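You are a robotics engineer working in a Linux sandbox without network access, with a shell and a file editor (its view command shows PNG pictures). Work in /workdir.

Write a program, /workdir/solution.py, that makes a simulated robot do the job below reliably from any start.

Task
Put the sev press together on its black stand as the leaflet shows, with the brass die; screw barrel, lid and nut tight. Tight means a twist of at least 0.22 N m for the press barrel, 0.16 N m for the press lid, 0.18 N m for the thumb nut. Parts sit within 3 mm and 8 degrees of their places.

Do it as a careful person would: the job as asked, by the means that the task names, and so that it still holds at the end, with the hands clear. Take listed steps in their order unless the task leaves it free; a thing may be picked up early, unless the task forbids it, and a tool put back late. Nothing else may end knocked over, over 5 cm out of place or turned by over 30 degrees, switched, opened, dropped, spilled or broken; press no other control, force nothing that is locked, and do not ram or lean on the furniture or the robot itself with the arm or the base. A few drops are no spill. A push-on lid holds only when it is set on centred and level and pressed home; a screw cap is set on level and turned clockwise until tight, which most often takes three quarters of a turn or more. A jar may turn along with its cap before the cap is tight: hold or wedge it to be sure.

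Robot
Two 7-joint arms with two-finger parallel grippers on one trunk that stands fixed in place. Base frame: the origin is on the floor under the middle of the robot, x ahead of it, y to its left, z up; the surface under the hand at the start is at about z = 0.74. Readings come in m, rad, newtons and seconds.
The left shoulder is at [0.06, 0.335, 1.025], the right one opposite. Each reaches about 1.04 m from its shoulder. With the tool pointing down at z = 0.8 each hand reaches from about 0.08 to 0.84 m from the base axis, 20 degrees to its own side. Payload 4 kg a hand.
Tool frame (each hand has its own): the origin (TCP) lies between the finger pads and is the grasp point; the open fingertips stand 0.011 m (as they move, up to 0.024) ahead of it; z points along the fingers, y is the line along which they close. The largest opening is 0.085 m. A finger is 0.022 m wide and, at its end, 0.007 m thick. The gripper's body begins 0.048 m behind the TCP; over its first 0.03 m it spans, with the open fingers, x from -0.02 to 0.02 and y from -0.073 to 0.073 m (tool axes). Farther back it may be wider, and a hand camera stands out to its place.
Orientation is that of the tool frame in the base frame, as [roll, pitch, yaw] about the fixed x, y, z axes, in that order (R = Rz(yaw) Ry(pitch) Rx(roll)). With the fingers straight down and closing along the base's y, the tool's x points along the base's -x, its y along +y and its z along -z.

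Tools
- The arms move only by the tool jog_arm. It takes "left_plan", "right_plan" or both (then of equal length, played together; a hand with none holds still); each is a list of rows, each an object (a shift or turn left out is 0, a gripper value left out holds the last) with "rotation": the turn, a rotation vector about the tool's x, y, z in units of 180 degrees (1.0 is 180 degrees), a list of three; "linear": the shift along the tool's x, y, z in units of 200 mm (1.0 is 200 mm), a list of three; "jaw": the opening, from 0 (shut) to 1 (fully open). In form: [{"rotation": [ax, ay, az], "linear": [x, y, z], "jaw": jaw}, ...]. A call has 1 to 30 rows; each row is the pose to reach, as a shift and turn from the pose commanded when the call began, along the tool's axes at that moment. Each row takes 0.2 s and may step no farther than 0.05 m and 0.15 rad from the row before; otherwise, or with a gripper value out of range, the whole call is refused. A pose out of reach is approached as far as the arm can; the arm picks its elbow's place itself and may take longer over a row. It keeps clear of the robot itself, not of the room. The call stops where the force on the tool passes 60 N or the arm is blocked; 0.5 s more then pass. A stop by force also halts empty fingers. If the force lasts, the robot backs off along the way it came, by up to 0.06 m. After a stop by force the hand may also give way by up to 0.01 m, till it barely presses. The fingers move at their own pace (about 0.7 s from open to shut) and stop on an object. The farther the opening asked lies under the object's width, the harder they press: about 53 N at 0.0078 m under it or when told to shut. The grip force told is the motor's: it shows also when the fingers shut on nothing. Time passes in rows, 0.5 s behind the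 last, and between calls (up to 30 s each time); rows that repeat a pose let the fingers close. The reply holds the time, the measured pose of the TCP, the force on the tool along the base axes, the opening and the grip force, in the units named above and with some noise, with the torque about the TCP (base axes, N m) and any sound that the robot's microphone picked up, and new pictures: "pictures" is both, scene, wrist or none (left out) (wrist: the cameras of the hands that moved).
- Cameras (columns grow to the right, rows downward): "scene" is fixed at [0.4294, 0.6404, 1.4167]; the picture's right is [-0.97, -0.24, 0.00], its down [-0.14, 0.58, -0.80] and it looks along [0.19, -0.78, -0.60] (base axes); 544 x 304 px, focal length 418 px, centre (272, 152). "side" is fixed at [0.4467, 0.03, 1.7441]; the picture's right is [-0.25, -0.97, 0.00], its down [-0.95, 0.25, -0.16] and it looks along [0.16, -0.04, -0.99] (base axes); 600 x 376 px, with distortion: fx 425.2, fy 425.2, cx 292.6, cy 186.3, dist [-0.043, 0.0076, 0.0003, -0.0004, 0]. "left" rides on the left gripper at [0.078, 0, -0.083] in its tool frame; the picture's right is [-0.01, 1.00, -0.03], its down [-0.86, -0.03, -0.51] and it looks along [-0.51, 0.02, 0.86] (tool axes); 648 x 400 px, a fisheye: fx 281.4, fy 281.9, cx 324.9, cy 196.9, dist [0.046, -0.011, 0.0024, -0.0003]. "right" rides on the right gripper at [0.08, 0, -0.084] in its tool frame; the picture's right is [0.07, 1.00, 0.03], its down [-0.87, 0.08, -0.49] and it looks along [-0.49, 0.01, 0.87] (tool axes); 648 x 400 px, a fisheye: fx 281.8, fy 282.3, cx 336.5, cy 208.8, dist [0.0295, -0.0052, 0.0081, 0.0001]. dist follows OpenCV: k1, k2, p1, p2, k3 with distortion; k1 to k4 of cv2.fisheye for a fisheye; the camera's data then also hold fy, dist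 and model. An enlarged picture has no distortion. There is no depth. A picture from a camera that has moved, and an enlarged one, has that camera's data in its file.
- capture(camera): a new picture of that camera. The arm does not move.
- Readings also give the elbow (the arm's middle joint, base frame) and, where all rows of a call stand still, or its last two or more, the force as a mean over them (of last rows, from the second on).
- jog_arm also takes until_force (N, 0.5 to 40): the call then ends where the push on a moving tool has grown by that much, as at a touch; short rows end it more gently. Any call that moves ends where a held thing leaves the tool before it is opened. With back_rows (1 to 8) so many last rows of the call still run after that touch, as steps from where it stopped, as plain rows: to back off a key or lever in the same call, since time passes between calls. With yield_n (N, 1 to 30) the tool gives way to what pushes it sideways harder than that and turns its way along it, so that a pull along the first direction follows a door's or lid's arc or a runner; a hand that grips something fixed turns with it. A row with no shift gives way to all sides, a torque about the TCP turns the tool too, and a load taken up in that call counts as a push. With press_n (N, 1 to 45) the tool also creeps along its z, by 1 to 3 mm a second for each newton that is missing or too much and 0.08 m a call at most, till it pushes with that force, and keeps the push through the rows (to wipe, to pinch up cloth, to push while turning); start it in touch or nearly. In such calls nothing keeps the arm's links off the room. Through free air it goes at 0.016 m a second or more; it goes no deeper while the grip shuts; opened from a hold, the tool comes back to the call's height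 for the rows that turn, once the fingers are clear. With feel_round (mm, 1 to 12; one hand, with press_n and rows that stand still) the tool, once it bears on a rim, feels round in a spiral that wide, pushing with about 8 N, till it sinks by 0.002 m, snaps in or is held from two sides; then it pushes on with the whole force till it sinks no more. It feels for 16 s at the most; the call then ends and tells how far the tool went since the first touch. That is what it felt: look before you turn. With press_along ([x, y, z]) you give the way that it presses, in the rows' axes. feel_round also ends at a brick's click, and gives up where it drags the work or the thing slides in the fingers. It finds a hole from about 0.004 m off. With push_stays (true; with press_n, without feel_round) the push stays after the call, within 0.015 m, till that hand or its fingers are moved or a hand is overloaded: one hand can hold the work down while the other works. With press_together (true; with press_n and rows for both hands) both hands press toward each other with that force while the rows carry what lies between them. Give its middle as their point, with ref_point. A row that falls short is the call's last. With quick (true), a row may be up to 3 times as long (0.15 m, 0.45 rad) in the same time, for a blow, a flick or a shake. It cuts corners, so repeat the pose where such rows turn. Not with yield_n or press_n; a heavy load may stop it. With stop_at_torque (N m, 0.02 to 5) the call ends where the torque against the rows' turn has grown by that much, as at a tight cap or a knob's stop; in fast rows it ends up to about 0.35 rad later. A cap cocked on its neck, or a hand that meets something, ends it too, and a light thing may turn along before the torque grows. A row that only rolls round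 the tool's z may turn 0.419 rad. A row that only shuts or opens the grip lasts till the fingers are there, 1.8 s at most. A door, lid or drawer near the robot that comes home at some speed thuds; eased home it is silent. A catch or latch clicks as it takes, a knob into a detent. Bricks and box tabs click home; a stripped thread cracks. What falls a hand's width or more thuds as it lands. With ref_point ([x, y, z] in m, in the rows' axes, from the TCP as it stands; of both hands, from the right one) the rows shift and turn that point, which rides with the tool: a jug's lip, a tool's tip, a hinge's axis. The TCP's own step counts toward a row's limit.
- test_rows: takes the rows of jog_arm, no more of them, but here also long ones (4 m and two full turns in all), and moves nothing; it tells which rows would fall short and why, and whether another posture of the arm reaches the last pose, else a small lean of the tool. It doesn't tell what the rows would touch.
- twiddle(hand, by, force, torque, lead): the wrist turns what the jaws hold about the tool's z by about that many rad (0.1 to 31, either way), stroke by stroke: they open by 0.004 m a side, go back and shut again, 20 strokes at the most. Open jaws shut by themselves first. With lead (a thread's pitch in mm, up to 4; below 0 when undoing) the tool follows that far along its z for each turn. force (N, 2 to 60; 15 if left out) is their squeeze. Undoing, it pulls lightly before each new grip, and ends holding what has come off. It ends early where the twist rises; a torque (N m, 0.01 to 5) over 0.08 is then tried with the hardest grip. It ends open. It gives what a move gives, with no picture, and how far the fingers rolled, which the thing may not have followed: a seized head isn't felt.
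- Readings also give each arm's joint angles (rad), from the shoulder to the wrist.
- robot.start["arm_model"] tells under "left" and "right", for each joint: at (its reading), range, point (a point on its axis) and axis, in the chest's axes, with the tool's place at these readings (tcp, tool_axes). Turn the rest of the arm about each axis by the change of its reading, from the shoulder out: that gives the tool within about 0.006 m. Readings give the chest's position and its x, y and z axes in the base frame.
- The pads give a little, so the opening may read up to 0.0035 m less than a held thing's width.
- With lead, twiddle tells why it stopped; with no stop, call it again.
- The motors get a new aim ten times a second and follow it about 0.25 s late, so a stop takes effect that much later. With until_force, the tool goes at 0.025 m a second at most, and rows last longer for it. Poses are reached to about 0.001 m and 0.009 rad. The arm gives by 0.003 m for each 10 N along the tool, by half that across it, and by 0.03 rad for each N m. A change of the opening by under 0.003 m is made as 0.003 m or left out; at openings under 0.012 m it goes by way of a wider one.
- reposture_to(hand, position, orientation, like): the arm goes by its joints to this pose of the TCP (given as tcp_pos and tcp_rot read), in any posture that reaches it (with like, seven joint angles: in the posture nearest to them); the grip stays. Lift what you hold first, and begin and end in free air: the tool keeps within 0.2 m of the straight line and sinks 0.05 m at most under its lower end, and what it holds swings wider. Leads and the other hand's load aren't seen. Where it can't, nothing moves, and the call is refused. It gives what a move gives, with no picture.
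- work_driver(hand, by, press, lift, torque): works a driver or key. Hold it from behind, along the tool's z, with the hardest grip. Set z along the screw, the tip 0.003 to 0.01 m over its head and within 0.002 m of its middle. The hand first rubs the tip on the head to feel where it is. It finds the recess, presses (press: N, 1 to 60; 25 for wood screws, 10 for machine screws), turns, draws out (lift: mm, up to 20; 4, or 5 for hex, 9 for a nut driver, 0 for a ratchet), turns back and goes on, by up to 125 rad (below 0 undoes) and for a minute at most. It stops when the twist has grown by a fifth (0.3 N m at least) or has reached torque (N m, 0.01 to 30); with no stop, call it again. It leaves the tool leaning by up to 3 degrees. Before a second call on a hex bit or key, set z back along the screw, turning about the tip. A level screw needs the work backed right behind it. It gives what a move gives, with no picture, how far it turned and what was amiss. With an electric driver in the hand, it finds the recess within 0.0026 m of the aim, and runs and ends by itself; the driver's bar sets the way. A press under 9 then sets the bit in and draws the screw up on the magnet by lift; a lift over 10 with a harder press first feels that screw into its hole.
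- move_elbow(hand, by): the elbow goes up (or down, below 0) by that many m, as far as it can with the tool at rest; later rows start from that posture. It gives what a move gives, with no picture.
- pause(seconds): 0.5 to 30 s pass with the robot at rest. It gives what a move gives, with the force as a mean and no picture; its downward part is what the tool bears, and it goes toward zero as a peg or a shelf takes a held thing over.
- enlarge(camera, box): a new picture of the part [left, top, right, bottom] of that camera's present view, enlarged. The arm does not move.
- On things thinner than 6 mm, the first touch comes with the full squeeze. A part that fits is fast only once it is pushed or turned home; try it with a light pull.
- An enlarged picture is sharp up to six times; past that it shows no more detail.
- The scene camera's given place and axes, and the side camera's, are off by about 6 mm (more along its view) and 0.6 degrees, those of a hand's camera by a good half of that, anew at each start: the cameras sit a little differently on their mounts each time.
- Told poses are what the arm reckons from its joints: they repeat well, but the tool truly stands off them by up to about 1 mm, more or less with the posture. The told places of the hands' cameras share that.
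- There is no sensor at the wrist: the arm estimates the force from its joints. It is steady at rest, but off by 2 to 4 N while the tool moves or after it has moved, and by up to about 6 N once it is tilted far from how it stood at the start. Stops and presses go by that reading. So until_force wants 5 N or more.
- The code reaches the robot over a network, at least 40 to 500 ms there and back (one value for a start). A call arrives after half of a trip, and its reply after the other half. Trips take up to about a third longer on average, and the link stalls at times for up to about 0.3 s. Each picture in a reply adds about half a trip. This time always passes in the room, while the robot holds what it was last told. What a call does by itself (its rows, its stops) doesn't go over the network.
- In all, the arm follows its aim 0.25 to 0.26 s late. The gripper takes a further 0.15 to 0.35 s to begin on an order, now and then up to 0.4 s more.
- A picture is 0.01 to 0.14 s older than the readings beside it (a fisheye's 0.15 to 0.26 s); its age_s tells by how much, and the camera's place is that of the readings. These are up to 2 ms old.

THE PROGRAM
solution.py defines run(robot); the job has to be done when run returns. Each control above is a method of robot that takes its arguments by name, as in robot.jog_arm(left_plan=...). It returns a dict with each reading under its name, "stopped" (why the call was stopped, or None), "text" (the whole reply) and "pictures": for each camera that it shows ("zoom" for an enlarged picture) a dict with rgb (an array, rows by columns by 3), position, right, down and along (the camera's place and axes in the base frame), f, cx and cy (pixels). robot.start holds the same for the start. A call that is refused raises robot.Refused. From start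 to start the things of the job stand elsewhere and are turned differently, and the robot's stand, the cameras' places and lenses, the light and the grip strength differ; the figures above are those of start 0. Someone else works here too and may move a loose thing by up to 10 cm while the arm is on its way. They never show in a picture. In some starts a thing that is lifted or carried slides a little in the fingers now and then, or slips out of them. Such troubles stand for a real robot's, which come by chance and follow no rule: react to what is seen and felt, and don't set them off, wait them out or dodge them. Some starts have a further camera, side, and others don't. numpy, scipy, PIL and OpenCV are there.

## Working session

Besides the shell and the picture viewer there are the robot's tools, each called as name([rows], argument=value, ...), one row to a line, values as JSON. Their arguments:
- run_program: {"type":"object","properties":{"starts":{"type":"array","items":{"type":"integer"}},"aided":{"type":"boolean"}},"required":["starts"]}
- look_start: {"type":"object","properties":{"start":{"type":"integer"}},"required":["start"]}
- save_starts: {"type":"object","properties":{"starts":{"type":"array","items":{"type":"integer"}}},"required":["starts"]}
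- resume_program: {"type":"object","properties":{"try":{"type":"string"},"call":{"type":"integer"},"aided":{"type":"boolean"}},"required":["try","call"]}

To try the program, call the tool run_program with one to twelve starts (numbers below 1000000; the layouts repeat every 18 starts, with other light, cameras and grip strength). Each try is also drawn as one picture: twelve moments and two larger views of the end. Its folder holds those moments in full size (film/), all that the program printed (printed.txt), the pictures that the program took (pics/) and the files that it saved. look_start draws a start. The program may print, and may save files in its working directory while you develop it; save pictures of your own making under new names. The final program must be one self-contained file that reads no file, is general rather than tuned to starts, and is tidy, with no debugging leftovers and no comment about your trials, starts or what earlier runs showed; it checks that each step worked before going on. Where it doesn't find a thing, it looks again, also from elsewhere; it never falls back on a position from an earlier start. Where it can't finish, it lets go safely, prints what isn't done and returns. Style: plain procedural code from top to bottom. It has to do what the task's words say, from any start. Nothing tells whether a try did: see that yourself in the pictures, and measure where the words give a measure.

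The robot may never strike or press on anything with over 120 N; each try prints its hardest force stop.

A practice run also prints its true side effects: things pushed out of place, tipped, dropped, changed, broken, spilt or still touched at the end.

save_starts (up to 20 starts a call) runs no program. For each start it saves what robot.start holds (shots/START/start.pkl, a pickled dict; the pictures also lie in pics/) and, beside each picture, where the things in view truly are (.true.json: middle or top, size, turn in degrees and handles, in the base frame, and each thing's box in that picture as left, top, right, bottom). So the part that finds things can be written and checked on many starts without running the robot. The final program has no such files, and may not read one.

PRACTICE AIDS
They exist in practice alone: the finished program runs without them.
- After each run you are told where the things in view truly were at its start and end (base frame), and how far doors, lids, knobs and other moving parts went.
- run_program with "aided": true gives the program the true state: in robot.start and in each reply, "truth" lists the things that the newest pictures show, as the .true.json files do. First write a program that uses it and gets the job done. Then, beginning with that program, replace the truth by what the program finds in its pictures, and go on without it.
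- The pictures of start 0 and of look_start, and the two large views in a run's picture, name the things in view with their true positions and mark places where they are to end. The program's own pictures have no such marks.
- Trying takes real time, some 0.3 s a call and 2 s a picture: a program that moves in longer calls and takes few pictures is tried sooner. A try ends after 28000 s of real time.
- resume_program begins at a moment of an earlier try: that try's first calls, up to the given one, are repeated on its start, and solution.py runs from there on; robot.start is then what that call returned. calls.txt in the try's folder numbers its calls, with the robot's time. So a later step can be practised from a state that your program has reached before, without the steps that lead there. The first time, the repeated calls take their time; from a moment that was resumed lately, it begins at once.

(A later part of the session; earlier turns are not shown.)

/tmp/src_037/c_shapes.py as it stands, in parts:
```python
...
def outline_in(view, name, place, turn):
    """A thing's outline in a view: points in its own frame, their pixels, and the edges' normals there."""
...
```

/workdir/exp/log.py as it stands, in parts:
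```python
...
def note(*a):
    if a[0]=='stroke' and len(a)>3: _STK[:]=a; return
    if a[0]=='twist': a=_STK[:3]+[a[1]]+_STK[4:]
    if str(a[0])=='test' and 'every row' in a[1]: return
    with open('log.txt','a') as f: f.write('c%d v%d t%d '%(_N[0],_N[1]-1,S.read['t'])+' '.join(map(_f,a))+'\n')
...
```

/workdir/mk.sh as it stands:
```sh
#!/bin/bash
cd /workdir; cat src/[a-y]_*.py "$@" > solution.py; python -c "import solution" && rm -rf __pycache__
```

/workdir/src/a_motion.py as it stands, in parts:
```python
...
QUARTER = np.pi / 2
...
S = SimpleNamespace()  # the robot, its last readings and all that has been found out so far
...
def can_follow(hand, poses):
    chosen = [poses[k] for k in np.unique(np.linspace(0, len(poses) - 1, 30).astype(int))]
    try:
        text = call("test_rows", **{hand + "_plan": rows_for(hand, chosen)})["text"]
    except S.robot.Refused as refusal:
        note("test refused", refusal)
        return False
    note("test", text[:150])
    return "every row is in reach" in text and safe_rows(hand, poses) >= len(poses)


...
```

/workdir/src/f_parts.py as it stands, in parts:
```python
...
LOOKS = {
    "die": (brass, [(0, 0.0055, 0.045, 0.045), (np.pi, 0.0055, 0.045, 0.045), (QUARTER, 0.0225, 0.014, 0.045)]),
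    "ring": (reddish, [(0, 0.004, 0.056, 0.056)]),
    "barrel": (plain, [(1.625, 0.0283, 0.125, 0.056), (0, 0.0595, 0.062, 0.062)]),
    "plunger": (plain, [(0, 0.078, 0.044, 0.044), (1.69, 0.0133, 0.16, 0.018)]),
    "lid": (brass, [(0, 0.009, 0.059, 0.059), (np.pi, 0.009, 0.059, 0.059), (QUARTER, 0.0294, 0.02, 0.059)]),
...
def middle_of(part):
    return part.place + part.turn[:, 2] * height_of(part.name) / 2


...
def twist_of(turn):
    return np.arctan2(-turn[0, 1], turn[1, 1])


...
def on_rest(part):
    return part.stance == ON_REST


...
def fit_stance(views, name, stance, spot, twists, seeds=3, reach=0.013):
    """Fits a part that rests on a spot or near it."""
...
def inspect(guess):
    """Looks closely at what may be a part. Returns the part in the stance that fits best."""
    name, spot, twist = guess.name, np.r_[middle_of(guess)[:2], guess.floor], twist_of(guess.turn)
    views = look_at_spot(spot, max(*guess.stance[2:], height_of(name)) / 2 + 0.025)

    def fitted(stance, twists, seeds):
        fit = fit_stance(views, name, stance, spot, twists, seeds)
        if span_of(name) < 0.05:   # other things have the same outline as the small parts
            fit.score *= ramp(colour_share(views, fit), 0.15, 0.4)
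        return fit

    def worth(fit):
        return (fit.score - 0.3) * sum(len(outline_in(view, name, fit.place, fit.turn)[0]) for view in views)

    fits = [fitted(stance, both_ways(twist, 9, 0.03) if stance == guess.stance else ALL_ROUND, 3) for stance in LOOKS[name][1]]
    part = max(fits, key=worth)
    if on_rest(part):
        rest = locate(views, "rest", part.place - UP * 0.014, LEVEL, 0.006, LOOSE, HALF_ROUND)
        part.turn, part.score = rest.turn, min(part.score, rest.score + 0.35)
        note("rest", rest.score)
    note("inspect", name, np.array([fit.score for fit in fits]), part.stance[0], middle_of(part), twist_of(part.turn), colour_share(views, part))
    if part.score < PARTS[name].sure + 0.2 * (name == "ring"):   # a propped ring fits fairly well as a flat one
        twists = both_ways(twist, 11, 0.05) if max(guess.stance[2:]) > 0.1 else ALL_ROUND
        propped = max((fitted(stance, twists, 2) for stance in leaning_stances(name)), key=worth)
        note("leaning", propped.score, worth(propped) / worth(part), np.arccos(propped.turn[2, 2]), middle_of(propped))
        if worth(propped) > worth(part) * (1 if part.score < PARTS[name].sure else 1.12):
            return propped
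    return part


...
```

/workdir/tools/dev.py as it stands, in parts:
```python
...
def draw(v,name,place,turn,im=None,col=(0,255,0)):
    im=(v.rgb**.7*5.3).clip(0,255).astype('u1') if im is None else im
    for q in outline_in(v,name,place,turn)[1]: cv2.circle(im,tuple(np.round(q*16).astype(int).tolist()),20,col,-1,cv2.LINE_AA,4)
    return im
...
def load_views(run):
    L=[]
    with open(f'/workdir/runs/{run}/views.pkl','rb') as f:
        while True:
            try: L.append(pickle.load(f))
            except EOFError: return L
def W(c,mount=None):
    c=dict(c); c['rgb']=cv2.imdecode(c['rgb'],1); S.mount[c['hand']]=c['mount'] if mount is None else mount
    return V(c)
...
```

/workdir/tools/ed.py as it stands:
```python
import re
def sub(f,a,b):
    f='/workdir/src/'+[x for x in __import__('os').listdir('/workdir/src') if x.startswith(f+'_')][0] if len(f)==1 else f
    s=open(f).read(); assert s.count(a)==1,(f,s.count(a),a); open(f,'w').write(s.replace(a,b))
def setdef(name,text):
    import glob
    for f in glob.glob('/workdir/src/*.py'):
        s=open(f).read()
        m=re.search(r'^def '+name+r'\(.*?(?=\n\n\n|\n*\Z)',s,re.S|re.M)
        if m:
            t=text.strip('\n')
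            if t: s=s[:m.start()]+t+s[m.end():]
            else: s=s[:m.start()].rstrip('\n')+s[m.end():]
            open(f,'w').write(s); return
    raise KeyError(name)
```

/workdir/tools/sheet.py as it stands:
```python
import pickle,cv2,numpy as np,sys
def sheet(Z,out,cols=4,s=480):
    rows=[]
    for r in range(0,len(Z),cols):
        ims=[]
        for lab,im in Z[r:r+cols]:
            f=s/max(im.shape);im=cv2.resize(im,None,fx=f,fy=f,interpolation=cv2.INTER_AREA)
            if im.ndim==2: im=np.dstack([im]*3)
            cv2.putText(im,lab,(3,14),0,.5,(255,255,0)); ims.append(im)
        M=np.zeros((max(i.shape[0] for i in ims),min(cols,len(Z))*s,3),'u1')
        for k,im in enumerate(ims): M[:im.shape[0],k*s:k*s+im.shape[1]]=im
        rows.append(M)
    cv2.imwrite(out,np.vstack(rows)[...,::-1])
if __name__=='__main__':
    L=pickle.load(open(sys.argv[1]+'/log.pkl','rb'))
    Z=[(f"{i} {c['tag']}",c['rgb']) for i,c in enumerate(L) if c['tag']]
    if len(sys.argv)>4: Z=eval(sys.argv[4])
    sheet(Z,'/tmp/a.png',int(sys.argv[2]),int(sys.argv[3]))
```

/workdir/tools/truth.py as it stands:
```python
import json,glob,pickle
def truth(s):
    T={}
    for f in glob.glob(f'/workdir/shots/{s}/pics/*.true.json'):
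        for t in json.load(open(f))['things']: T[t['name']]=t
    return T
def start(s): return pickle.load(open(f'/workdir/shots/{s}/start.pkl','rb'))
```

```bash
cd /workdir && cat src/h_steps.py
```

```text
# ---------------------------------------------------------------- taking parts and setting them down

def settle(hand, pose, point=np.zeros(3)):
    """Goes to a pose nearby, and corrects it till a point that rides with the tool is in its place."""
    wanted = placed(pose, point)
    for _ in range(4):
        if move(hand, pose, pose, step=0.02)["stopped"]:
            raise Trouble(f"the {hand} arm was stopped: {S.read['stopped']}")
        place, turn = tool(hand)
        miss = wanted - place - turn @ point
        if np.linalg.norm(miss) < 0.0004:
            break
        pose = shifted(pose, np.clip(miss, -0.003, 0.003))
    note("settle", _, miss * 1000)


def lower(hand, by, step=0.002):
    """Goes straight down, no farther than the first touch."""
    return move(hand, shifted(pose_of(hand), -UP * by), step=step, until_force=7)["stopped"]


def reach_for(hand, part, pose):
    """Brings the open fingers round a part, after a last look from just above it. Returns the part as seen then."""
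    name = part.name
    travel(hand, shifted(pose, UP * HOVER), open_gap(name))
    view = close_view(hand, middle_of(part), max(part.stance[2:]) / 2 + margin_of(name))
    seen = locate([view], name, part.place, part.turn, 0.005, [0.003, 0.003, 0.0003, 0.002, 0.002, 0.02])
    seen.stance, seen.floor = part.stance, part.floor
    note("last look", name, seen.score, (seen.place - part.place) * 1000)
    if seen.score < 0.7 * PARTS[name].sure:
        raise Trouble(f"the {name} is no longer where it was")
    twist = wrap(twist_of(seen.turn) - twist_of(part.turn))
    settle(hand, shifted(grasp_pose(seen, pose[3] + twist, *pose[4:]), UP * 0.02))
    if lower(hand, 0.028, 0.001) if is_thin(part) else lower(hand, 0.02, 0.004):
        left = tool(hand)[0][2] - pose[2]
        note("  touched", left, S.read[hand + "_ft_force"])
        move(hand, shifted(pose_of(hand), UP * (0.0002 if is_thin(part) else 0.0007)))
        if left > 0.004:
            raise Trouble(f"the fingers met something on their way to the {name}")
    return seen


def load_view(hand):
    hold, (place, turn) = S.holds[hand], tool(hand)
    return close_view(hand, place + turn @ hold.middle, span_of(hold.name) / 2 + margin_of(hold.name) + 0.004)


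def see_load(hand, views, reach, twists):
    """How a part seems to lie in the fingers, in views that the hand took wherever it was."""
    hold, (place, turn) = S.holds[hand], tool(hand)
    for view in views:
        carried = turn @ view.tool[1].T
        view.eye, view.axes, view.tool = place + carried @ (view.eye - view.tool[0]), carried @ view.axes, (place, turn)
    foot, own = load_at(hold, place, turn)
    if hold.name == "buffer":
        own = own * [gap_of(hand) / PARTS["buffer"].width, 1.01, 1]
    part = locate(views, hold.name, foot, own, reach, [0.002, 0.002, 0.0007, 0.002, 0.002, 0.015], twists, frame=turn[:, [2, 0, 1]])
    seen = hold_of(part, place, turn)
    seen.score = part.score
    return seen


def along_sight(hand, seen, expected, doubt):
    """Shifts a seen point in depth, which a camera tells poorly, to suit what is expected along each base axis."""
    sight = (seen - camera_on(hand)) / np.linalg.norm(seen - camera_on(hand))
    effect, miss = (tool(hand)[1] @ vector / doubt for vector in (sight, expected - seen))
    return seen + sight * (effect @ miss) / (effect @ effect + 0.004 ** -2)


def take(hand, part, pose):
    kind = PARTS[part.name]
    S.tried.append(pose)
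    S.missed.append(part.place)
    part = reach_for(hand, part, pose)
    gap = grip(hand, kind.width - kind.squeeze)
    if part.name != "buffer" and not (-0.0045 < gap - kind.width < 0.003 and force_of(hand) > 3):
        raise Trouble(f"the fingers did not close on the {part.name}")
    S.missed.clear()
    hold = S.holds[hand] = hold_of(part, *tool(hand))
    hold.middle[1] = OFF_CENTRE.get(part.name, 0)
    hold.seen = see_load(hand, [load_view(hand)], 0.004, [0])
    note("  first", hold.seen.score, (hold.seen.middle - hold.middle) * 1000, hold.seen.lean - hold.lean, gap, S.read[hand + "_grip_force"])
    if hold.seen.score > 0.8 * kind.sure:
        hold.middle = along_sight(hand, hold.seen.middle, hold.middle, [0.0015, 0.0015, 0.0004])
    else:
        hold.seen.middle, hold.seen.lean = hold.middle, hold.lean


def check_load(hand, views):
    """Makes sure that a part is still in the fingers, and allows for how it has slid."""
    hold = S.holds[hand]
    seen, slid = see_load(hand, views, 0.003, [0]), see_load(hand, views, 0.014, np.linspace(-0.4, 0.4, 21))
    note("load", hold.name, seen.score, slid.score, gap_of(hand), S.read[hand + "_grip_force"])
    if slid.score > seen.score + 0.1:
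        seen = slid
    if seen.score < 0.6 * max(hold.seen.score, PARTS[hold.name].sure):
        raise Trouble(f"the {hold.name} does not show in the fingers")
    pads, swing = UP * (tip(gap_of(hand)) - 0.012), seen.lean - hold.seen.lean
    expected = pads + tilted(-swing) @ (hold.seen.middle - pads)
    note("  raw change", (seen.middle - hold.seen.middle) * 1000, swing)
    seen.middle = along_sight(hand, seen.middle, expected, [0.001, 0.001, 0.003])
    note("  change", (seen.middle - hold.seen.middle) * 1000, swing)
    hold.middle, hold.lean, hold.seen = hold.middle + seen.middle - hold.seen.middle, hold.lean + swing, seen
    note("  mid", tool(hand)[0] + tool(hand)[1] @ hold.middle)
    return hold


def release(hand, gap):
    """Opens the fingers and lifts them off a part."""
    grip(hand, gap)
    S.holds.pop(hand, None)
    move(hand, within_reach(hand, shifted(pose_of(hand), UP * HOVER)), step=0.015)


def set_down(hand):
    """Lays the held part on a free spot of the table."""
    hold = S.holds[hand]
    ends = [shifted(pose, UP * 0.02) for cost, pose in sorted(ends_on_table(hand, hold), key=lambda end: end[0]) if cost < np.inf]
    end = next((end for end in ends if can_follow(hand, route(hand, pose_of(hand), end, riding(hand, hold.gap)))), None)
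    note("set down", hold.name, end)
    if end is None:
        raise Trouble(f"there is no place to lay the {hold.name} down")
    travel(hand, end)
    lower(hand, 0.038)
    if end[5]:   # the lower finger is drawn out from under the part
        grip(hand, gap_of(hand) + 0.004)
        back = shifted(pose_of(hand), toward(end[3] - QUARTER) * 0.04 * np.sign(end[5]) + UP * 0.003)
        move(hand, back, np.r_[back[:3] + UP * HOVER, end[3:5], 0], step=0.005)
    release(hand, hold.gap)
    move(hand, within_reach(hand, shifted(pose_of(hand), UP * 0.15)))


def snatch(part):
    """Pinches a part that lies awkwardly, and draws it out. Returns the hand that has it."""
    for cost, hand, start, pose, width in rough_grasps(part)[:40]:
        points, way = hand_points(width + 0.012), steps(start, [pose], 0.005)
        note("snatch", part.name, hand, cost, pose, width, clearance(start, points))
        if clearance(start, points) > 0.004 and can_pass(hand, start, way, points):
            S.tried.append(pose)
            travel(hand, start, width + 0.012)
            if play({hand: way}, until_force=7)["stopped"] or is_thin(part) and lower(hand, 0.006, 0.001):
                move(hand, shifted(pose_of(hand), UP * 0.0002))
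            note("  at", (tool(hand)[0] - pose[:3]) * 1000, bool(S.read["stopped"]))
            soft = part.name in ("ring", "buffer")
            gap = grip(hand, width * (0.7 if soft else 0.2))
            hold = hold_of(part, *tool(hand))
            hold.gap = max(width, gap) + 0.012
            note("  gap", gap, S.read[hand + "_grip_force"])
            move(hand, shifted(pose_of(hand), UP * 0.002), start, step=0.005, until_force=20)
            if gap_of(hand) < 0.001 or not soft and force_of(hand) < 3:
                raise Trouble(f"the fingers missed the {part.name}")
            S.holds[hand] = hold
            return hand
    S.hemmed += [name for name, other in S.lying.items() if name != part.name and apart(middle_of(other), part.place) < 0.17]
    raise Trouble(f"there is no way to take the {part.name}")


def foot_height(hand):
    return load_at(S.holds[hand], *tool(hand))[0][2] - S.axis[hand][2]


def downward(hand):
    return (-S.aim[hand][1][2]).tolist()


def aim_point(hand, name):
    """The point of the table under the neck, die, barrel or stud that is to take a part."""
    guide, axis = PARTS[name].guide, S.axis[hand]
    if not guide:
        return np.r_[(axis + S.fitted.place)[:2] / 2, axis[2]]
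    foot = axis + UP * (NECK if guide == "neck" else PARTS.get(guide, PARTS["plunger"]).home)
    view = close_view(hand, foot + UP * height_of(guide), 0.02 if guide == "stud" else 0.036)
    fit = locate([view], guide, foot, LEVEL, 0.004, [0.002, 0.002, 0.0002, 0.001, 0.001, 0.001])
    note("aim", guide, fit.score, (fit.place - foot) * 1000)
    return np.r_[fit.place[:2], axis[2]] if fit.score > 0.35 else axis


def turn_onto_square(hand, centre):
    """Turns the handle under a light push till it sinks over the plunger's square. Tells whether it did."""
    home = PARTS["handle"].home
    for _ in range(8):
        if foot_height(hand) < home + 0.011:
            lower(hand, foot_height(hand) - home)
            return True
        way = [swung(pose_of(hand), centre, -SIDE[hand] * 0.05 * k) for k in range(1, 6)]
        play({hand: way}, press_n=6, press_along=downward(hand))
        note("square", foot_height(hand), S.read["stopped"])
    move(hand, shifted(pose_of(hand), UP * 0.002))
    play({hand: [swung(pose_of(hand), centre, SIDE[hand] * 0.1 * k) for k in range(1, 21)]})
    return False


def turn_along_stand(hand):
    """Turns the held handle as nearly along the stand as the arm allows."""
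    pose, centre = pose_of(hand), load_at(S.holds[hand], *tool(hand))[0]
    angles = wrap(2 * (S.long_side - pose[3])) / 2 + np.arange(-20, 21) * np.pi / 18
    for angle in sorted(angles[abs(angles) < 2], key=lambda angle: abs(np.sin(pose[3] + angle - S.long_side)) + 0.03 * abs(angle)):
        way = [swung(pose, centre, part) for part in np.linspace(0, angle, 20)]
        lifted = shifted(way[-1], UP * HOVER)
        if strain(hand, lifted) < 1.2 and can_follow(hand, way + [lifted]):
            play({hand: way})
            return


def feel_down(hand, centre, end):
    """Lets the held part down to a height, trying a little to each side where it catches. Tells whether it got there."""
    name = S.holds[hand].name
    kind, middle = PARTS[name], pose_of(hand)
    for tries, nudge in enumerate(NUDGES):
        lower(hand, foot_height(hand) - end + 0.012 * bool(kind.pitch))
        note("down", name, tries, foot_height(hand), bool(S.read["stopped"]), S.read[hand + "_ft_force"])
        doubt = 0.001 * tries + (0.006 if name in ("barrel", "plunger", "buffer") else 0.0022)
        if foot_height(hand) < end + min(doubt, max((kind.entry - end) / 2, 0.0022)):
            return True
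        if name == "handle" and foot_height(hand) < kind.entry - 0.008 and turn_onto_square(hand, centre):
            return True
        move(hand, shifted(pose_of(hand), UP * 0.003))
        middle[2:] = pose_of(hand)[2:]
        move(hand, shifted(middle, nudge))
    return False


def ease_to_middle(hand, name):
    """Eases a part that may hang askew to the middle, from two sides, so that it falls home."""
    kind, axis = PARTS[name], S.axis[hand]
    width = kind.width + 2 * OFF_CENTRE.get(name, 0) + 0.0006
    for swing in (0.75, -0.75):
        poses = [pads_on(axis, axis[2] + kind.home + kind.corner, width, bearing(hand, axis) + swing, lean) for lean in (0.2, 0.35, 0.5)]
        pose = min(poses, key=lambda pose: strain(hand, shifted(pose, UP * HOVER)) + pose[4])
        travel(hand, shifted(pose, UP * HOVER), 0.08)
        settle(hand, shifted(pose, UP * 0.022))
        if not lower(hand, 0.022, 0.004):
            grip(hand, width)
            aside = 0.0012 * axes(*pose[3:])[:, 1]
            move(hand, *(shifted(pose_of(hand), aside * sign) for sign in (1, -1, 0)), step=0.0005)
        release(hand, max(gap_of(hand), 0.066))


def slide_on(hand, heading):
    """Brings the held part over the press and lets it down till it rests there."""
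    hold = S.holds[hand]
    name, kind = hold.name, PARTS[hold.name]
    above, aside = UP * (kind.entry + HOVER), spin(heading) @ [-0.042, SIDE[hand] * 0.026, 0]
    for _ in range(2):
        travel(hand, within_reach(hand, upright_at(hold, S.axis[hand] + above + aside, heading)))
        centre, first = aim_point(hand, name), load_view(hand)
        pose = upright_at(hold, centre + above, heading)
        move(hand, pose, pose, step=0.03)
        check_load(hand, [first, load_view(hand)])
        settle(hand, upright_at(hold, centre + UP * (kind.entry + 0.005), heading), load_at(hold, np.zeros(3), LEVEL)[0])
        if feel_down(hand, centre, kind.rest + LET_FALL.get(name, 0)):
            return
        move(hand, shifted(pose_of(hand), UP * (kind.entry + HOVER - foot_height(hand))), step=0.01)
    raise Trouble(f"the {name} would not go on")


def on_press(hand, name):
    """Looks for a part on the press. Returns it with its height, or None."""
    kind, axis = PARTS[name], S.axis[hand]
    top = axis + UP * (kind.rest + height_of(name))
    radius = {"barrel": 0.055, "plunger": 0.03}.get(name, span_of(name) / 2 + margin_of(name))
    park(OTHER[hand])
    views = look_closely(hand, top, radius, max(kind.entry + axis[2] - top[2], 0) + 0.17)
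    shape, askew, caught = ("stud", 0.002, []) if name == "plunger" else (name, 0.05, [kind.entry])
    twists = HALF_ROUND if name == "handle" else [0]
    fits = [locate(views, shape, axis + UP * height, LEVEL, 0.005, [0.003, 0.003, 0.003, askew, askew, 0.03], twists)
            for height in np.r_[kind.home:kind.rest + (0.021 if name == "handle" else 0.009):0.003, caught]]
    part = max(fits, key=lambda fit: fit.score)
    part.name, part.floor, part.height = name, part.place[2], part.place[2] - axis[2]
    part.stance = next(stance for stance in LOOKS[name][1][::-1] if stance[0] == 0)
    note("on press", name, part.score, (part.place - axis) * 1000, np.arccos(part.turn[2, 2]), twist_of(part.turn))
    if part.score < {"barrel": 0.6, "washer": 0.6, "nut": 0.48}.get(name, kind.sure):
        return None
    if name in ("handle", "nut"):
        handle = part if name == "handle" else locate(views, "handle", axis + UP * PARTS["handle"].home, LEVEL, 0.003, LOOSE, HALF_ROUND)
        note("  handle", handle.score, np.degrees(twist_of(handle.turn) + QUARTER) % 180, np.degrees(S.long_side))
        if handle.score > 0.3:
            S.handle = twist_of(handle.turn) + QUARTER
    return part


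def seated(hand, part, height):
    return (part and part.height < height + (0.0025 if part.name == "die" else 0.004)
            and apart(part.place, S.axis[hand]) < 0.003 and part.turn[2, 2] > np.cos(0.1))


def eased_on_press(hand, name):
    """A part as it sits on the press, eased to the middle if need be, or None."""
    part = on_press(hand, name)
    if name in ("die", "ring", "plunger") and not seated(hand, part, PARTS[name].rest):
        ease_to_middle(hand, name)
        part = on_press(hand, name)
    return part


# ---------------------------------------------------------------- screwing

TIGHT = {"barrel": 0.22, "lid": 0.16, "nut": 0.18}   # N m


def steady_handle(hand):
    """Grips the handle by its end and turns it along the stand."""
    axis = S.axis[hand] + UP * (PARTS["handle"].home + 0.009)
    now, wanted = (min((line, line + np.pi), key=lambda way: SIDE[hand] * np.sin(way)) for line in (S.handle, S.long_side))
    pose = pads_on(axis - toward(now) * 0.047, 0, 0.022, outward(hand, axis, now), 1.1)
    travel(hand, shifted(pose, UP * HOVER - toward(now) * 0.01), 0.04)
    settle(hand, pose)
    if not 0.0175 < grip(hand, 0.016) < 0.026:
        raise Trouble("the fingers did not close on the handle")
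    play({hand: [swung(pose_of(hand), axis, angle) for angle in np.linspace(0, wrap(wanted - now), 16)]})
    S.handle = wanted


def best_stroke(hand, part):
    """The headings between which the hand swings, and its lean."""
    points, other = hand_points(open_gap(part.name)), OTHER[hand]
    other_hand = cKDTree(placed(pose_of(other), hand_points(gap_of(other))))
    headings, strokes = bearing(hand, part.place) + OFF_BEARING, []
    for lean in (0.35, 0.5, 0.65):
        poses = [grasp_pose(part, heading, lean) for heading in headings]
        costs = [strain(hand, pose) + crowding(clearance(pose, points[points[:, 2] < -0.07]))
                 + crowding(other_hand.query(placed(pose, points[points[:, 2] < -0.02]))[0].min() - 0.015) for pose in poses]
        strokes += [(max(costs[k:k + span + 1]) - 0.25 * span + abs(lean - 0.5), headings[k + span], headings[k], lean)
                    for span in range(3, 11) for k in range(len(headings) - span)]
    note("stroke", np.array(min(strokes)))
    if min(strokes)[0] == np.inf:
        raise Trouble(f"there is no room to turn the {part.name}")
    return min(strokes)[1:]


def twist_on(hand, part):
    """The torque with which a part turns back against a hand, but for the readings' drift."""
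    own, other = ((S.read[which + "_torque"] + np.cross(tool(which)[0] - part.place, S.read[which + "_ft_force"]))[2]
                  for which in (hand, OTHER[hand]))
    return (own - other) / 2 if part.name == "nut" else own   # the other hand holds against the nut


def screw(hand, part):
    """Turns a part clockwise till the pads slip on it, with enough twist in most of the last strokes."""
    name, kind, axis = part.name, PARTS[part.name], S.axis[hand]
    part.place = axis + UP * (kind.rest if part.height > kind.rest - 0.003 else max(part.height, kind.home))
    part.turn = LEVEL
    first, last, lean = best_stroke(hand, part)
    part = reach_for(hand, part, grasp_pose(part, (first + last) / 2, lean))
    part.place[2] = axis[2] + kind.home - 0.0012
    lead, turned, squeeze, twists = kind.pitch / (2 * np.pi), 0.0, 0.005, [0] * 9
    thread = (kind.rest - kind.home) / lead

    def pose_at(heading):
        return shifted(grasp_pose(part, heading, lean), UP * lead * (heading - last))

    while np.median(twists[-5:]) < TIGHT[name] + 0.05 and np.median(twists[-9:]) < TIGHT[name]:
        if turned > thread + 22:
            if np.median(twists[-9:]) < TIGHT[name] / 2:
                raise Trouble(f"the {name} did not come tight")
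            S.doubts.append(f"in the hardest grip the pads slip on the {name} at about {np.median(twists[-9:]):.2f} N m")
            break
        play({hand: [pose_at(pose[3]) for pose in steps(pose_of(hand), [pose_at(first)] * 2)]})
        if abs(grip(hand, kind.width - squeeze) - kind.width) > 0.004 or force_of(hand) < 3:
            raise Trouble(f"the fingers did not close on the {name}")
        if name == "nut" and force_of(OTHER[hand]) < 3:
            raise Trouble("the handle has slipped out of the fingers")
        squeeze = 0.012 if turned > thread + 9 else np.clip(squeeze * 35 / force_of(hand), 0.004, 0.012)
        if play({hand: [pose_at(heading) for heading in np.linspace(first, last, 18)[1:]]})["stopped"]:
            raise Trouble(f"the {hand} arm was stopped while turning: {S.read['stopped']}")
        if gap_of(hand) < kind.width - 0.005:
            raise Trouble(f"the fingers have slid off the {name}")
        turned += first - last
        loaded = twist_on(hand, part)
        note("stroke", turned, False, 0, force_of(hand), squeeze)
        grip(hand, kind.width + 0.011)
        twists.append(loaded - twist_on(hand, part))
        note("twist", twists[-1])
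    release(hand, open_gap(name))
```

```bash
cd /workdir && ls runs/038_start113 && for s in 113 118; do echo == $s; awk '/UPSET lid/{p=1} p' runs/038_start$s/log.txt | grep -E "inspect|NOW|set down|last look|first|plan|true|TROUBLE|leaning" | cut -c1-200 | head -40; done
```

```text
calls.txt
film
film.png
log.txt
moves.pkl
pics
printed.txt
solution.py
views.pkl
== 113
c141 v71 t410 inspect lid [0.9321 0.4202 0.1636] 0 [0.5507 -0.2544 0.7416] -0.0005 0.8349
c141 v71 t410 plan lid False right 7.313 [0.55 -0.25 0.76 -1.24 0.8 0] [0.43 -0.19 0.77 -1.2 -0.77 0] 0.0339
c146 v72 t418 last look lid 0.96 [-0.1 -2.22 -0.44]
c151 v73 t426   first 0.9511 [-0.4398 -0.0738 0.7085] 0.0068 0.0588 21.1
c168 v83 t476 inspect lid [0.7252 0.7825 0.1339] 3.142 [0.4531 -0.1971 0.7421] -0.0039 0.9044
c168 v83 t476 NOW lid 3.142 180
c168 v83 t476 plan lid False right 7.2 [0.46 -0.2 0.76 2.13 0.8 0] [0.4271 -0.1889 0.7673 -1.192 -0.77 0] 0.0382
c177 v84 t497 last look lid 0.8405 [1.08 -1.6 -0.3]
c184 v85 t507   first 0.8972 [-0.1906 -0.0307 0.4304] 0.0115 0.0584 21.2
c185 v85 t507 set down lid [0.4347 -0.1813 0.7877 -0.3922 -0.764 0]
c203 v95 t570 inspect lid [0.1714 0.1108 0.6685] 1.571 [0.4191 -0.1833 0.7624] -0.3827 0.7012
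c203 v95 t570 NOW lid 1.571 90
c203 v95 t570 plan lid False right 1.199 [0.4235 -0.185 0.767 -0.3827 -0.8 0] [0.44 -0.19 0.76 -1.26 0.77 0] 0.028
c208 v96 t578 last look lid 0.5342 [-0.5421 -1.006 -0.2947]
c215 v97 t588   first 0.6569 [-0.3827 -0.1877 0.8274] -0.0007 0.058 21.5
c216 v97 t588 set down lid [0.44 -0.19 0.78 -1.26 0.78 0]
c235 v107 t648 inspect lid [0.7525 0.7762 0.1169] 3.142 [0.4468 -0.1946 0.7424] 0 0.8321
c235 v107 t648 NOW lid 3.142 None
c235 v107 t648 plan lid False right 7.259 [0.45 -0.19 0.76 -1.46 0.8 0] [0.4212 -0.1888 0.7676 -1.186 -0.77 0] 0.0545
c241 v108 t658 last look lid 0.5813 [-1.04 -3.07 -0.29]
c248 v109 t668   first 0.815 [-2.12 -0.38 2.37] -0.0202 0.0588 21
c249 v109 t668 set down lid [0.4208 -0.1892 0.787 -1.186 -0.77 0]
c267 v119 t723 inspect lid [0.2318 0.1384 0.7841] 1.571 [0.4115 -0.1743 0.7621] 1.968 0.8516
c267 v119 t723 NOW lid 1.571 90
c267 v119 t723 plan lid False right 2.826 [0.4098 -0.1703 0.7672 -1.174 0.7 0] [0.4454 -0.1956 0.7601 -0.4518 -0.6 0] 0.022
c273 v120 t733 last look lid 0.7751 [0.54 -1.36 -0.14]
c280 v121 t743   first 0.9526 [-0.7085 0.1481 1.057] -0.0007 0.0584 21.3
c281 v121 t743 set down lid [0.4451 -0.1954 0.7801 -0.4518 -0.6 0]
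c301 v131 t802 inspect handle [0.9519 0.8864] 0 [0.405 -0.0115 0.7425] -1.039 0.9501
c308 v131 t820 set down handle [0.3 -0.16 0.79 2.22 -0 1]
c329 v141 t890 inspect handle [0.8697 0.6945] 0 [0.2825 -0.174 0.7435] -2.438 0.9343
c329 v141 t890 NOW handle 0 0
== 118
c151 v71 t408 inspect lid [0.9136 0.4324 0.1408] 0 [0.6319 -0.0506 0.7522] 0.0429 0.9737
c151 v71 t408 plan lid False left 8.183 [0.6277 -0.0515 0.7665 0.2081 0.7 0] [0.4347 -0.0163 0.779 0.4238 -0.8 0] 0.0307
c157 v72 t422 last look lid 0.9748 [0.7676 -0.0023 0.1771]
c164 v73 t431   first 0.9598 [-0.3246 0.2026 0.6385] 0.0011 0.0589 19.7
c182 v83 t481 inspect lid [0.7521 0.8217 0.1591] 3.142 [0.4584 0.0056 0.7527] 0.0449 0.9972
c182 v83 t481 NOW lid 3.142 180
c182 v83 t481 plan lid False left 7.487 [0.4555 0.0019 0.7665 0.9112 0.8 0] [0.4266 -0.0083 0.7777 0.424 -0.769 0] 0.0298
c188 v84 t490 last look lid 0.8824 [0.6164 0.0179 -0.3572]
c195 v85 t499   first 0.8974 [-0.6851 0.4071 0.191] 0.0026 0.0579 19.9
c196 v85 t499 set down lid [0.4259 -0.0082 0.7984 0.424 -0.768 0]
c216 v95 t562 inspect lid [0.1149 0.0945 0.8609] 1.571 [0.4155 -0.0156 0.7736] 0.4221 0.8856
c216 v95 t562 NOW lid 1.571 90
c216 v95 t562 plan lid False left 1.21 [0.42 -0.01 0.78 -2.72 1 0] [0.451 0.2762 0.7704 -0.5453 -0.567 0] 0.0232
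c227 v96 t583 last look lid 0.6065 [0.6321 0.2781 -0.233]
c234 v97 t592   first 0.623 [-2.05 -0.04 2.7] 0.0068 0.0584 19.5
c235 v97 t592 set down lid [0.4508 0.2763 0.7904 -0.5453 -0.565 0]
c253 v107 t647 inspect lid [0.7655 0.8778 0.1839] 3.142 [0.4487 0.2777 0.7526] -0.0294 0.9583
c253 v107 t647 NOW lid 3.142 None
c253 v107 t647 plan lid False left 7.229 [0.4518 0.2748 0.7669 -0.7457 -0.7 0] [0.4082 -0.0305 0.7775 0.821 0.87 0] 0.0344
c258 v108 t654 last look lid 0.0423 [1.12 1.35 -0.01]
c258 v108 t654 TROUBLE the lid is no longer where it was
c276 v118 t710 inspect handle [0.9393 0.881] 0 [0.4658 0.1246 0.7532] -2.044 0.997
c283 v118 t726 set down handle [0.4316 -0.0128 0.8033 -1.173 -0 -1]
c304 v128 t792 inspect handle [0.9559 0.8669] 0 [0.4038 -0.0247 0.7528] -2.755 0.9993
c304 v128 t792 NOW handle 0 0
```

```bash
cd /workdir && cat tools/dev.py && cat /tmp/t34.py && cat tools/show.py | head -30
```

```text
import sys,pickle,glob,time; sys.path.insert(0,'/workdir/tools')
from truth import *
from sheet import sheet
for f in sorted(glob.glob('/workdir/src/[a-y]_*.py')): exec(compile(open(f).read(),f,'exec'))
np.set_printoptions(precision=2,suppress=True,linewidth=200)
S.mount={h:np.zeros(6) for h in HANDS}
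S.shoulder={h:np.array([.06,SIDE[h]*.33,1.025]) for h in HANDS}
def colimg(c): return np.clip(128*np.exp(np.dstack([c[...,0]+(2*c[...,1]+c[...,2])/3,c[...,0]+(c[...,2]-c[...,1])/3,c[...,0]-(c[...,1]+2*c[...,2])/3])),0,255).astype('u1')
def V(c): return make_view(c.get('hand') or c['cam'],c,c['tool'],c.get('gap',.085))
def draw(v,name,place,turn,im=None,col=(0,255,0)):
    im=(v.rgb**.7*5.3).clip(0,255).astype('u1') if im is None else im
    for q in outline_in(v,name,place,turn)[1]: cv2.circle(im,tuple(np.round(q*16).astype(int).tolist()),20,col,-1,cv2.LINE_AA,4)
    return im
I3=np.eye(3)
def note(*a): pass
NM={'fine sev die':'die','sealing ring':'ring','press barrel':'barrel','press plunger':'plunger','press lid':'lid','rubber buffer':'buffer','press handle':'handle','steel washer':'washer','thumb nut':'nut'}
MN={v:k for k,v in NM.items()}
def load_survey(s):
    D=pickle.load(open('/workdir/tools/cal.pkl','rb'))
    L=pickle.load(open(glob.glob(f'/workdir/runs/01[89]_start{s}/log.pkl')[0],'rb'))
    S.table=truth(s)['press lid']['foot_top_z'][0]
    for h in HANDS: S.mount[h]=D[s,h][0] if (s,h) in D else np.zeros(6)
    vs=[V(c) for c in L if c.get('tag','survey')=='survey'][:8]
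    for v in vs: mark_table(v)
    try: C=pickle.load(open('/tmp/stands2.pkl','rb'))
    except Exception: C={}
    if s not in C: C[s]=find_stand(vs); pickle.dump(C,open('/tmp/stands2.pkl','wb'))
    S.stand,S.long_side=C[s]; S.handle=S.long_side; S.heights=carve(vs)
    return vs
ALL=list(range(18))+[20,21,22,23]
def load_views(run):
    L=[]
    with open(f'/workdir/runs/{run}/views.pkl','rb') as f:
        while True:
            try: L.append(pickle.load(f))
            except EOFError: return L
def W(c,mount=None):
    c=dict(c); c['rgb']=cv2.imdecode(c['rgb'],1); S.mount[c['hand']]=c['mount'] if mount is None else mount
    return V(c)
def pic(v): return (v.rgb**.7*5.3).clip(0,255).astype('u1')
S.decoys={n:[] for n in PARTS}; S.tried=[]; S.holds={}; S.lying={}; S.built=[]
def load_state(run):
    out=[]
    with open(f'/workdir/runs/{run}/state.pkl','rb') as f:
        while True:
            try: out.append(pickle.load(f))
            except EOFError: return out
def surveys(run):
    L=load_views(run); ST=load_state(run); i=0
    while i<len(L):
        if 'survey' in L[i]['tag'] and 'find' in L[i]['tag']:
            st=[s for s in ST if s[1]<=L[i]['call']] or ST[:1]
            tr=next((c['truth'] for c in L[i:i+9] if c['truth']),{})
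            yield i,st[-1],L[i:i+8],tr
            i+=8
        else: i+=1
def use_survey(st,cs):
    vars(S).update(st[2]); S.decoys={n:[] for n in PARTS}; S.built=cs[0]['built']
    vs=[W(c) for c in cs]
    for v in vs: mark_table(v)
    blank_blocks(vs,blocks_over(S.table)); S.heights=carve(vs); return vs
S.table_tone={}
S.walls=np.array([-.6,.8])
_s0=pickle.load(open('/workdir/shots/2/start.pkl','rb')); S.arms,S.chest=_s0['arm_model'],np.array(_s0['chest position'])
S.mishaps=0
S.missed=[]; S.hemmed=[]
exec(open('/workdir/tools/dev.py').read())
def can_follow(*a): return True
def park(h,afresh=False): pass
for run,v,name,si in (('036_start100',115,'barrel',0),('036_start106',142,'plunger',1)):
    L=load_views(run)
    i,st,cs,tr=[s for s in surveys(run) if s[0]<=v][-1]; vs=use_survey(st,cs)
    S.lying={n:p for n in('barrel','plunger') if n not in S.built for p in candidates(vs,n,LOOKS[n][1][0])[:1]}
    t=L[v]['truth'][name]; C=np.array(t['centre'])
    c=[(k,r,round(p.merit,2),((middle_of(p)-C)*1e3).round()) for k,s in enumerate(LOOKS[name][1]) for r,p in enumerate(candidates(vs,name,s)) if apart(middle_of(p),C)<.04]
    g=[p for p in candidates(vs,name,LOOKS[name][1][0 if name=='handle' else si]) if apart(middle_of(p),C)<.04] or [p for p in candidates(vs,name,LOOKS[name][1][si]) if apart(middle_of(p),C)<.04]
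    def look_at_spot(*a):
        out=[W(c) for c in L[v-1:v+1]]
        for w in out: w.colour,w.bare=colour_against(w,S.table_tone[w.hand]),0
        return blank_blocks(out,blocks_over(S.table))
    note=lambda *a: print('   ',*a[:3]) if a[0] in('inspect','leaning') else 0
    p=inspect(g[0]); print(run,v,c,'->',p.stance[0],round(p.score,2),(middle_of(p)-C)*1e3,t['yaw'],np.degrees(twist_of(p.turn)).round(1))
    t0=time.time(); G=rough_grasps(p); print('  grasps',len(G),round(time.time()-t0,1),'s')
    for x in G[:3]: print('     ',round(x[0],2),x[1],x[3],round(x[4],3),round(clearance(x[2],hand_points(x[4]+.012)),3))
    if G:
        x=G[0]; h=hold_of(p,x[3][:3],axes(*x[3][3:])); h.gap=x[4]+.012
        print('  ends',[(round(e[0],2),e[1]) for e in sorted(ends_on_table(x[1],h),key=lambda e:e[0])[:2]])
"""python tools/show.py RUN cols size v1 v2 a-b ..."""
exec(open('/workdir/tools/dev.py').read())
L=load_views(sys.argv[1]); cols,size=int(sys.argv[2]),int(sys.argv[3]); ids=[]
for a in sys.argv[4:]:
    ids+=list(range(int(a.split('-')[0]),int(a.split('-')[-1])+1))
ims=[]
for i in ids:
    if i>=len(L): break
    im=(cv2.imdecode(L[i]['rgb'],1)**.7*5.3).clip(0,255).astype('u1'); k=size/max(im.shape[:2]); im=cv2.resize(im,None,fx=k,fy=k,interpolation=cv2.INTER_AREA)
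    o=np.zeros((size,size,3),'u1'); o[:im.shape[0],:im.shape[1]]=im[:size,:size]; cv2.putText(o,str(i),(3,14),0,.5,(255,255,0),1); ims.append(o)
while len(ims)%cols: ims.append(ims[0]*0)
cv2.imwrite('/tmp/o.png',np.vstack([np.hstack(ims[i:i+cols]) for i in range(0,len(ims),cols)])[...,::-1])
```

```bash
cd /workdir && cat > /tmp/t38.py <<'E'
exec(open('/workdir/tools/dev.py').read())
ims=[]
for run,v,mid,tw,true in (('038_start113',95,[0.4191,-0.1833,0.7624],-0.3827,'opp'),('038_start113',119,[0.4115,-0.1743,0.7621],1.968,'same'),('038_start118',95,[0.4155,-0.0156,0.7736],0.4221,'opp')):
    L=load_views(run); vs=[W(c) for c in L[v-1:v+1]]
    S.table=mid[2]-.0294; S.stand=np.array([.7,.1,S.table]); S.long_side=1.57
    st=LOOKS['lid'][1][2]
    for t in (tw,tw+np.pi):
        p=fit_stance(vs,'lid',st,np.r_[mid[:2],S.table],t+np.arange(-3,4)*.04)
        n=[len(outline_in(w,'lid',p.place,p.turn)[0]) for w in vs]
        print(run,v,true,round(t,2),round(p.score,3),n,round((p.score-.3)*sum(n),1),middle_of(p)*1e3,twist_of(p.turn))
        ims+=[cv2.resize(draw(w,'lid',p.place,p.turn),(330,330)) for w in vs]
cv2.imwrite('/tmp/o.png',np.vstack([np.hstack(ims[i:i+4]) for i in range(0,len(ims),4)])[...,::-1])
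E
python /tmp/t38.py
```

```text
038_start113 95 opp -0.38 0.705 [86, 154] 97.2 [ 419.02 -183.36  762.08] -0.38581391329477116
038_start113 95 opp 2.76 0.787 [70, 131] 97.8 [ 418.43 -182.96  762.43] 2.7584688764246925
038_start113 119 same 1.97 0.799 [88, 140] 113.8 [ 412.08 -174.11  761.64] 1.9682062774838733
038_start113 119 same 5.11 0.598 [70, 170] 71.5 [ 411.95 -174.13  761.6 ] -1.1738380612224915
038_start118 95 opp 0.42 0.839 [154, 74] 123.0 [416.05 -16.05 772.56] 0.421562067892102
038_start118 95 opp 3.56 0.867 [131, 154] 161.6 [415.64 -16.22 772.7 ] -2.716785597023929
```

View /tmp/o.png

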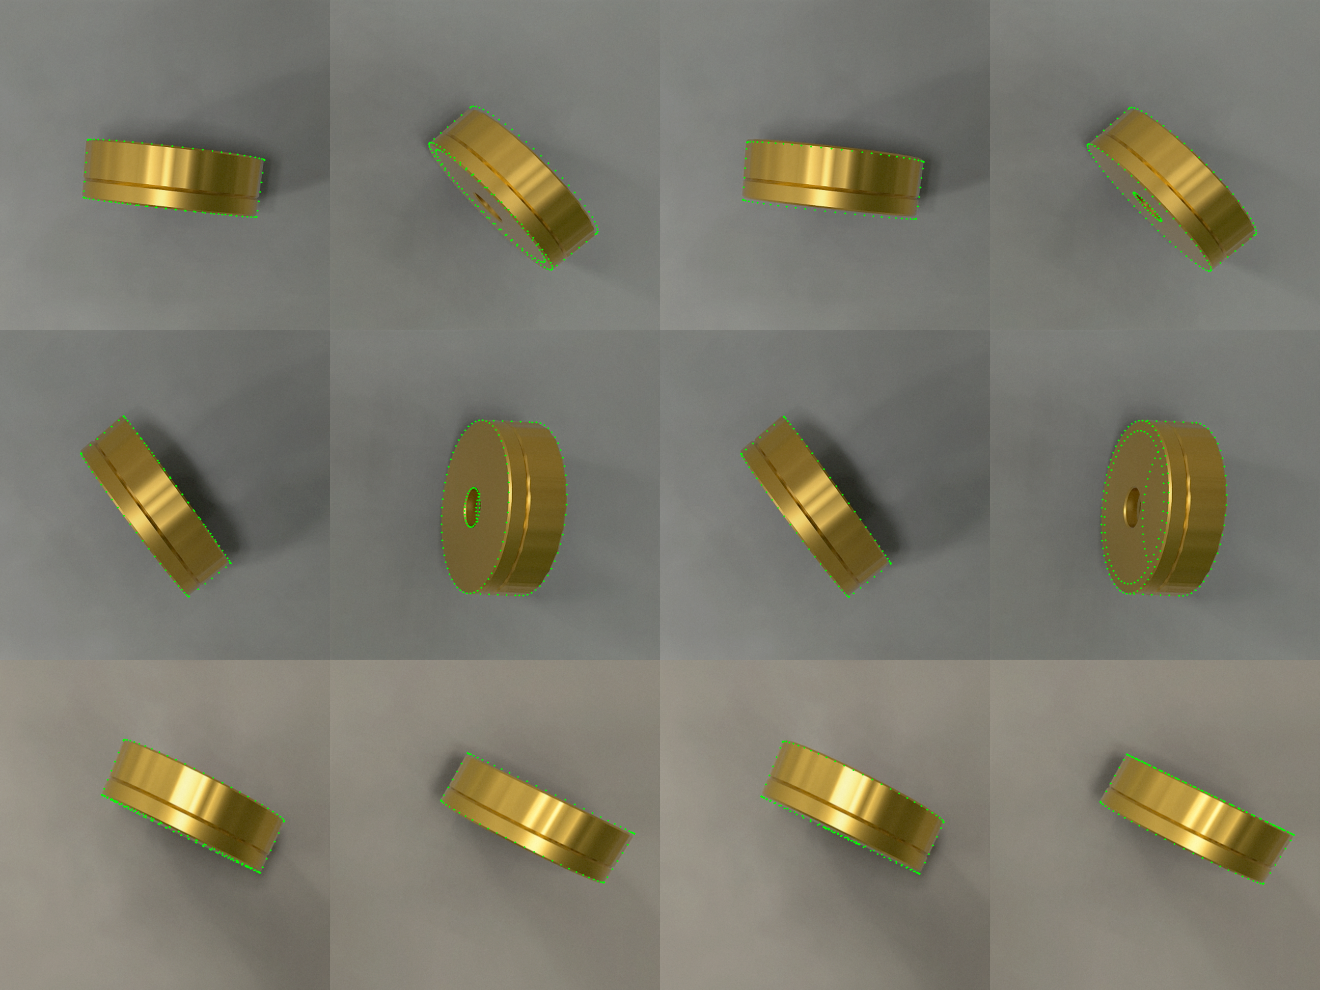

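```bash
cd /workdir && cp -r src /tmp/src_038 && python - <<'E'
exec(open('tools/ed.py').read())
sub('f','''    part = max(fits, key=worth)
    if on_rest(part):''','''    part = max(fits, key=worth)
    if part.stance[0] == QUARTER:   # on its side, a part looks much the same either way round
        part = max(part, fitted(part.stance, [twist_of(part.turn) + np.pi], 3), key=lambda fit: fit.score)
    if on_rest(part):''')
sub('a','''    except S.robot.Refused as refusal:
        note("test refused", refusal)
''','''    except S.robot.Refused:
''')
E
./mk.sh exp/log.py; cat tools/sum.sh; df -h . | tail -1; du -sh runs
```

```text
#!/bin/bash
for d in /workdir/runs/$1_*; do echo "## $(basename $d) $(tail -1 $d/log.txt)"; grep -E "TROUBLE|CRASH|SHORT|ELBOW|>>|hemmed \['|down [a-z]+ [1-9]|test " $d/log.txt | cut -c1-150 | head -${2:-14}; done
/dev/vda        252G   15G   67G  19% /
14G	runs
```

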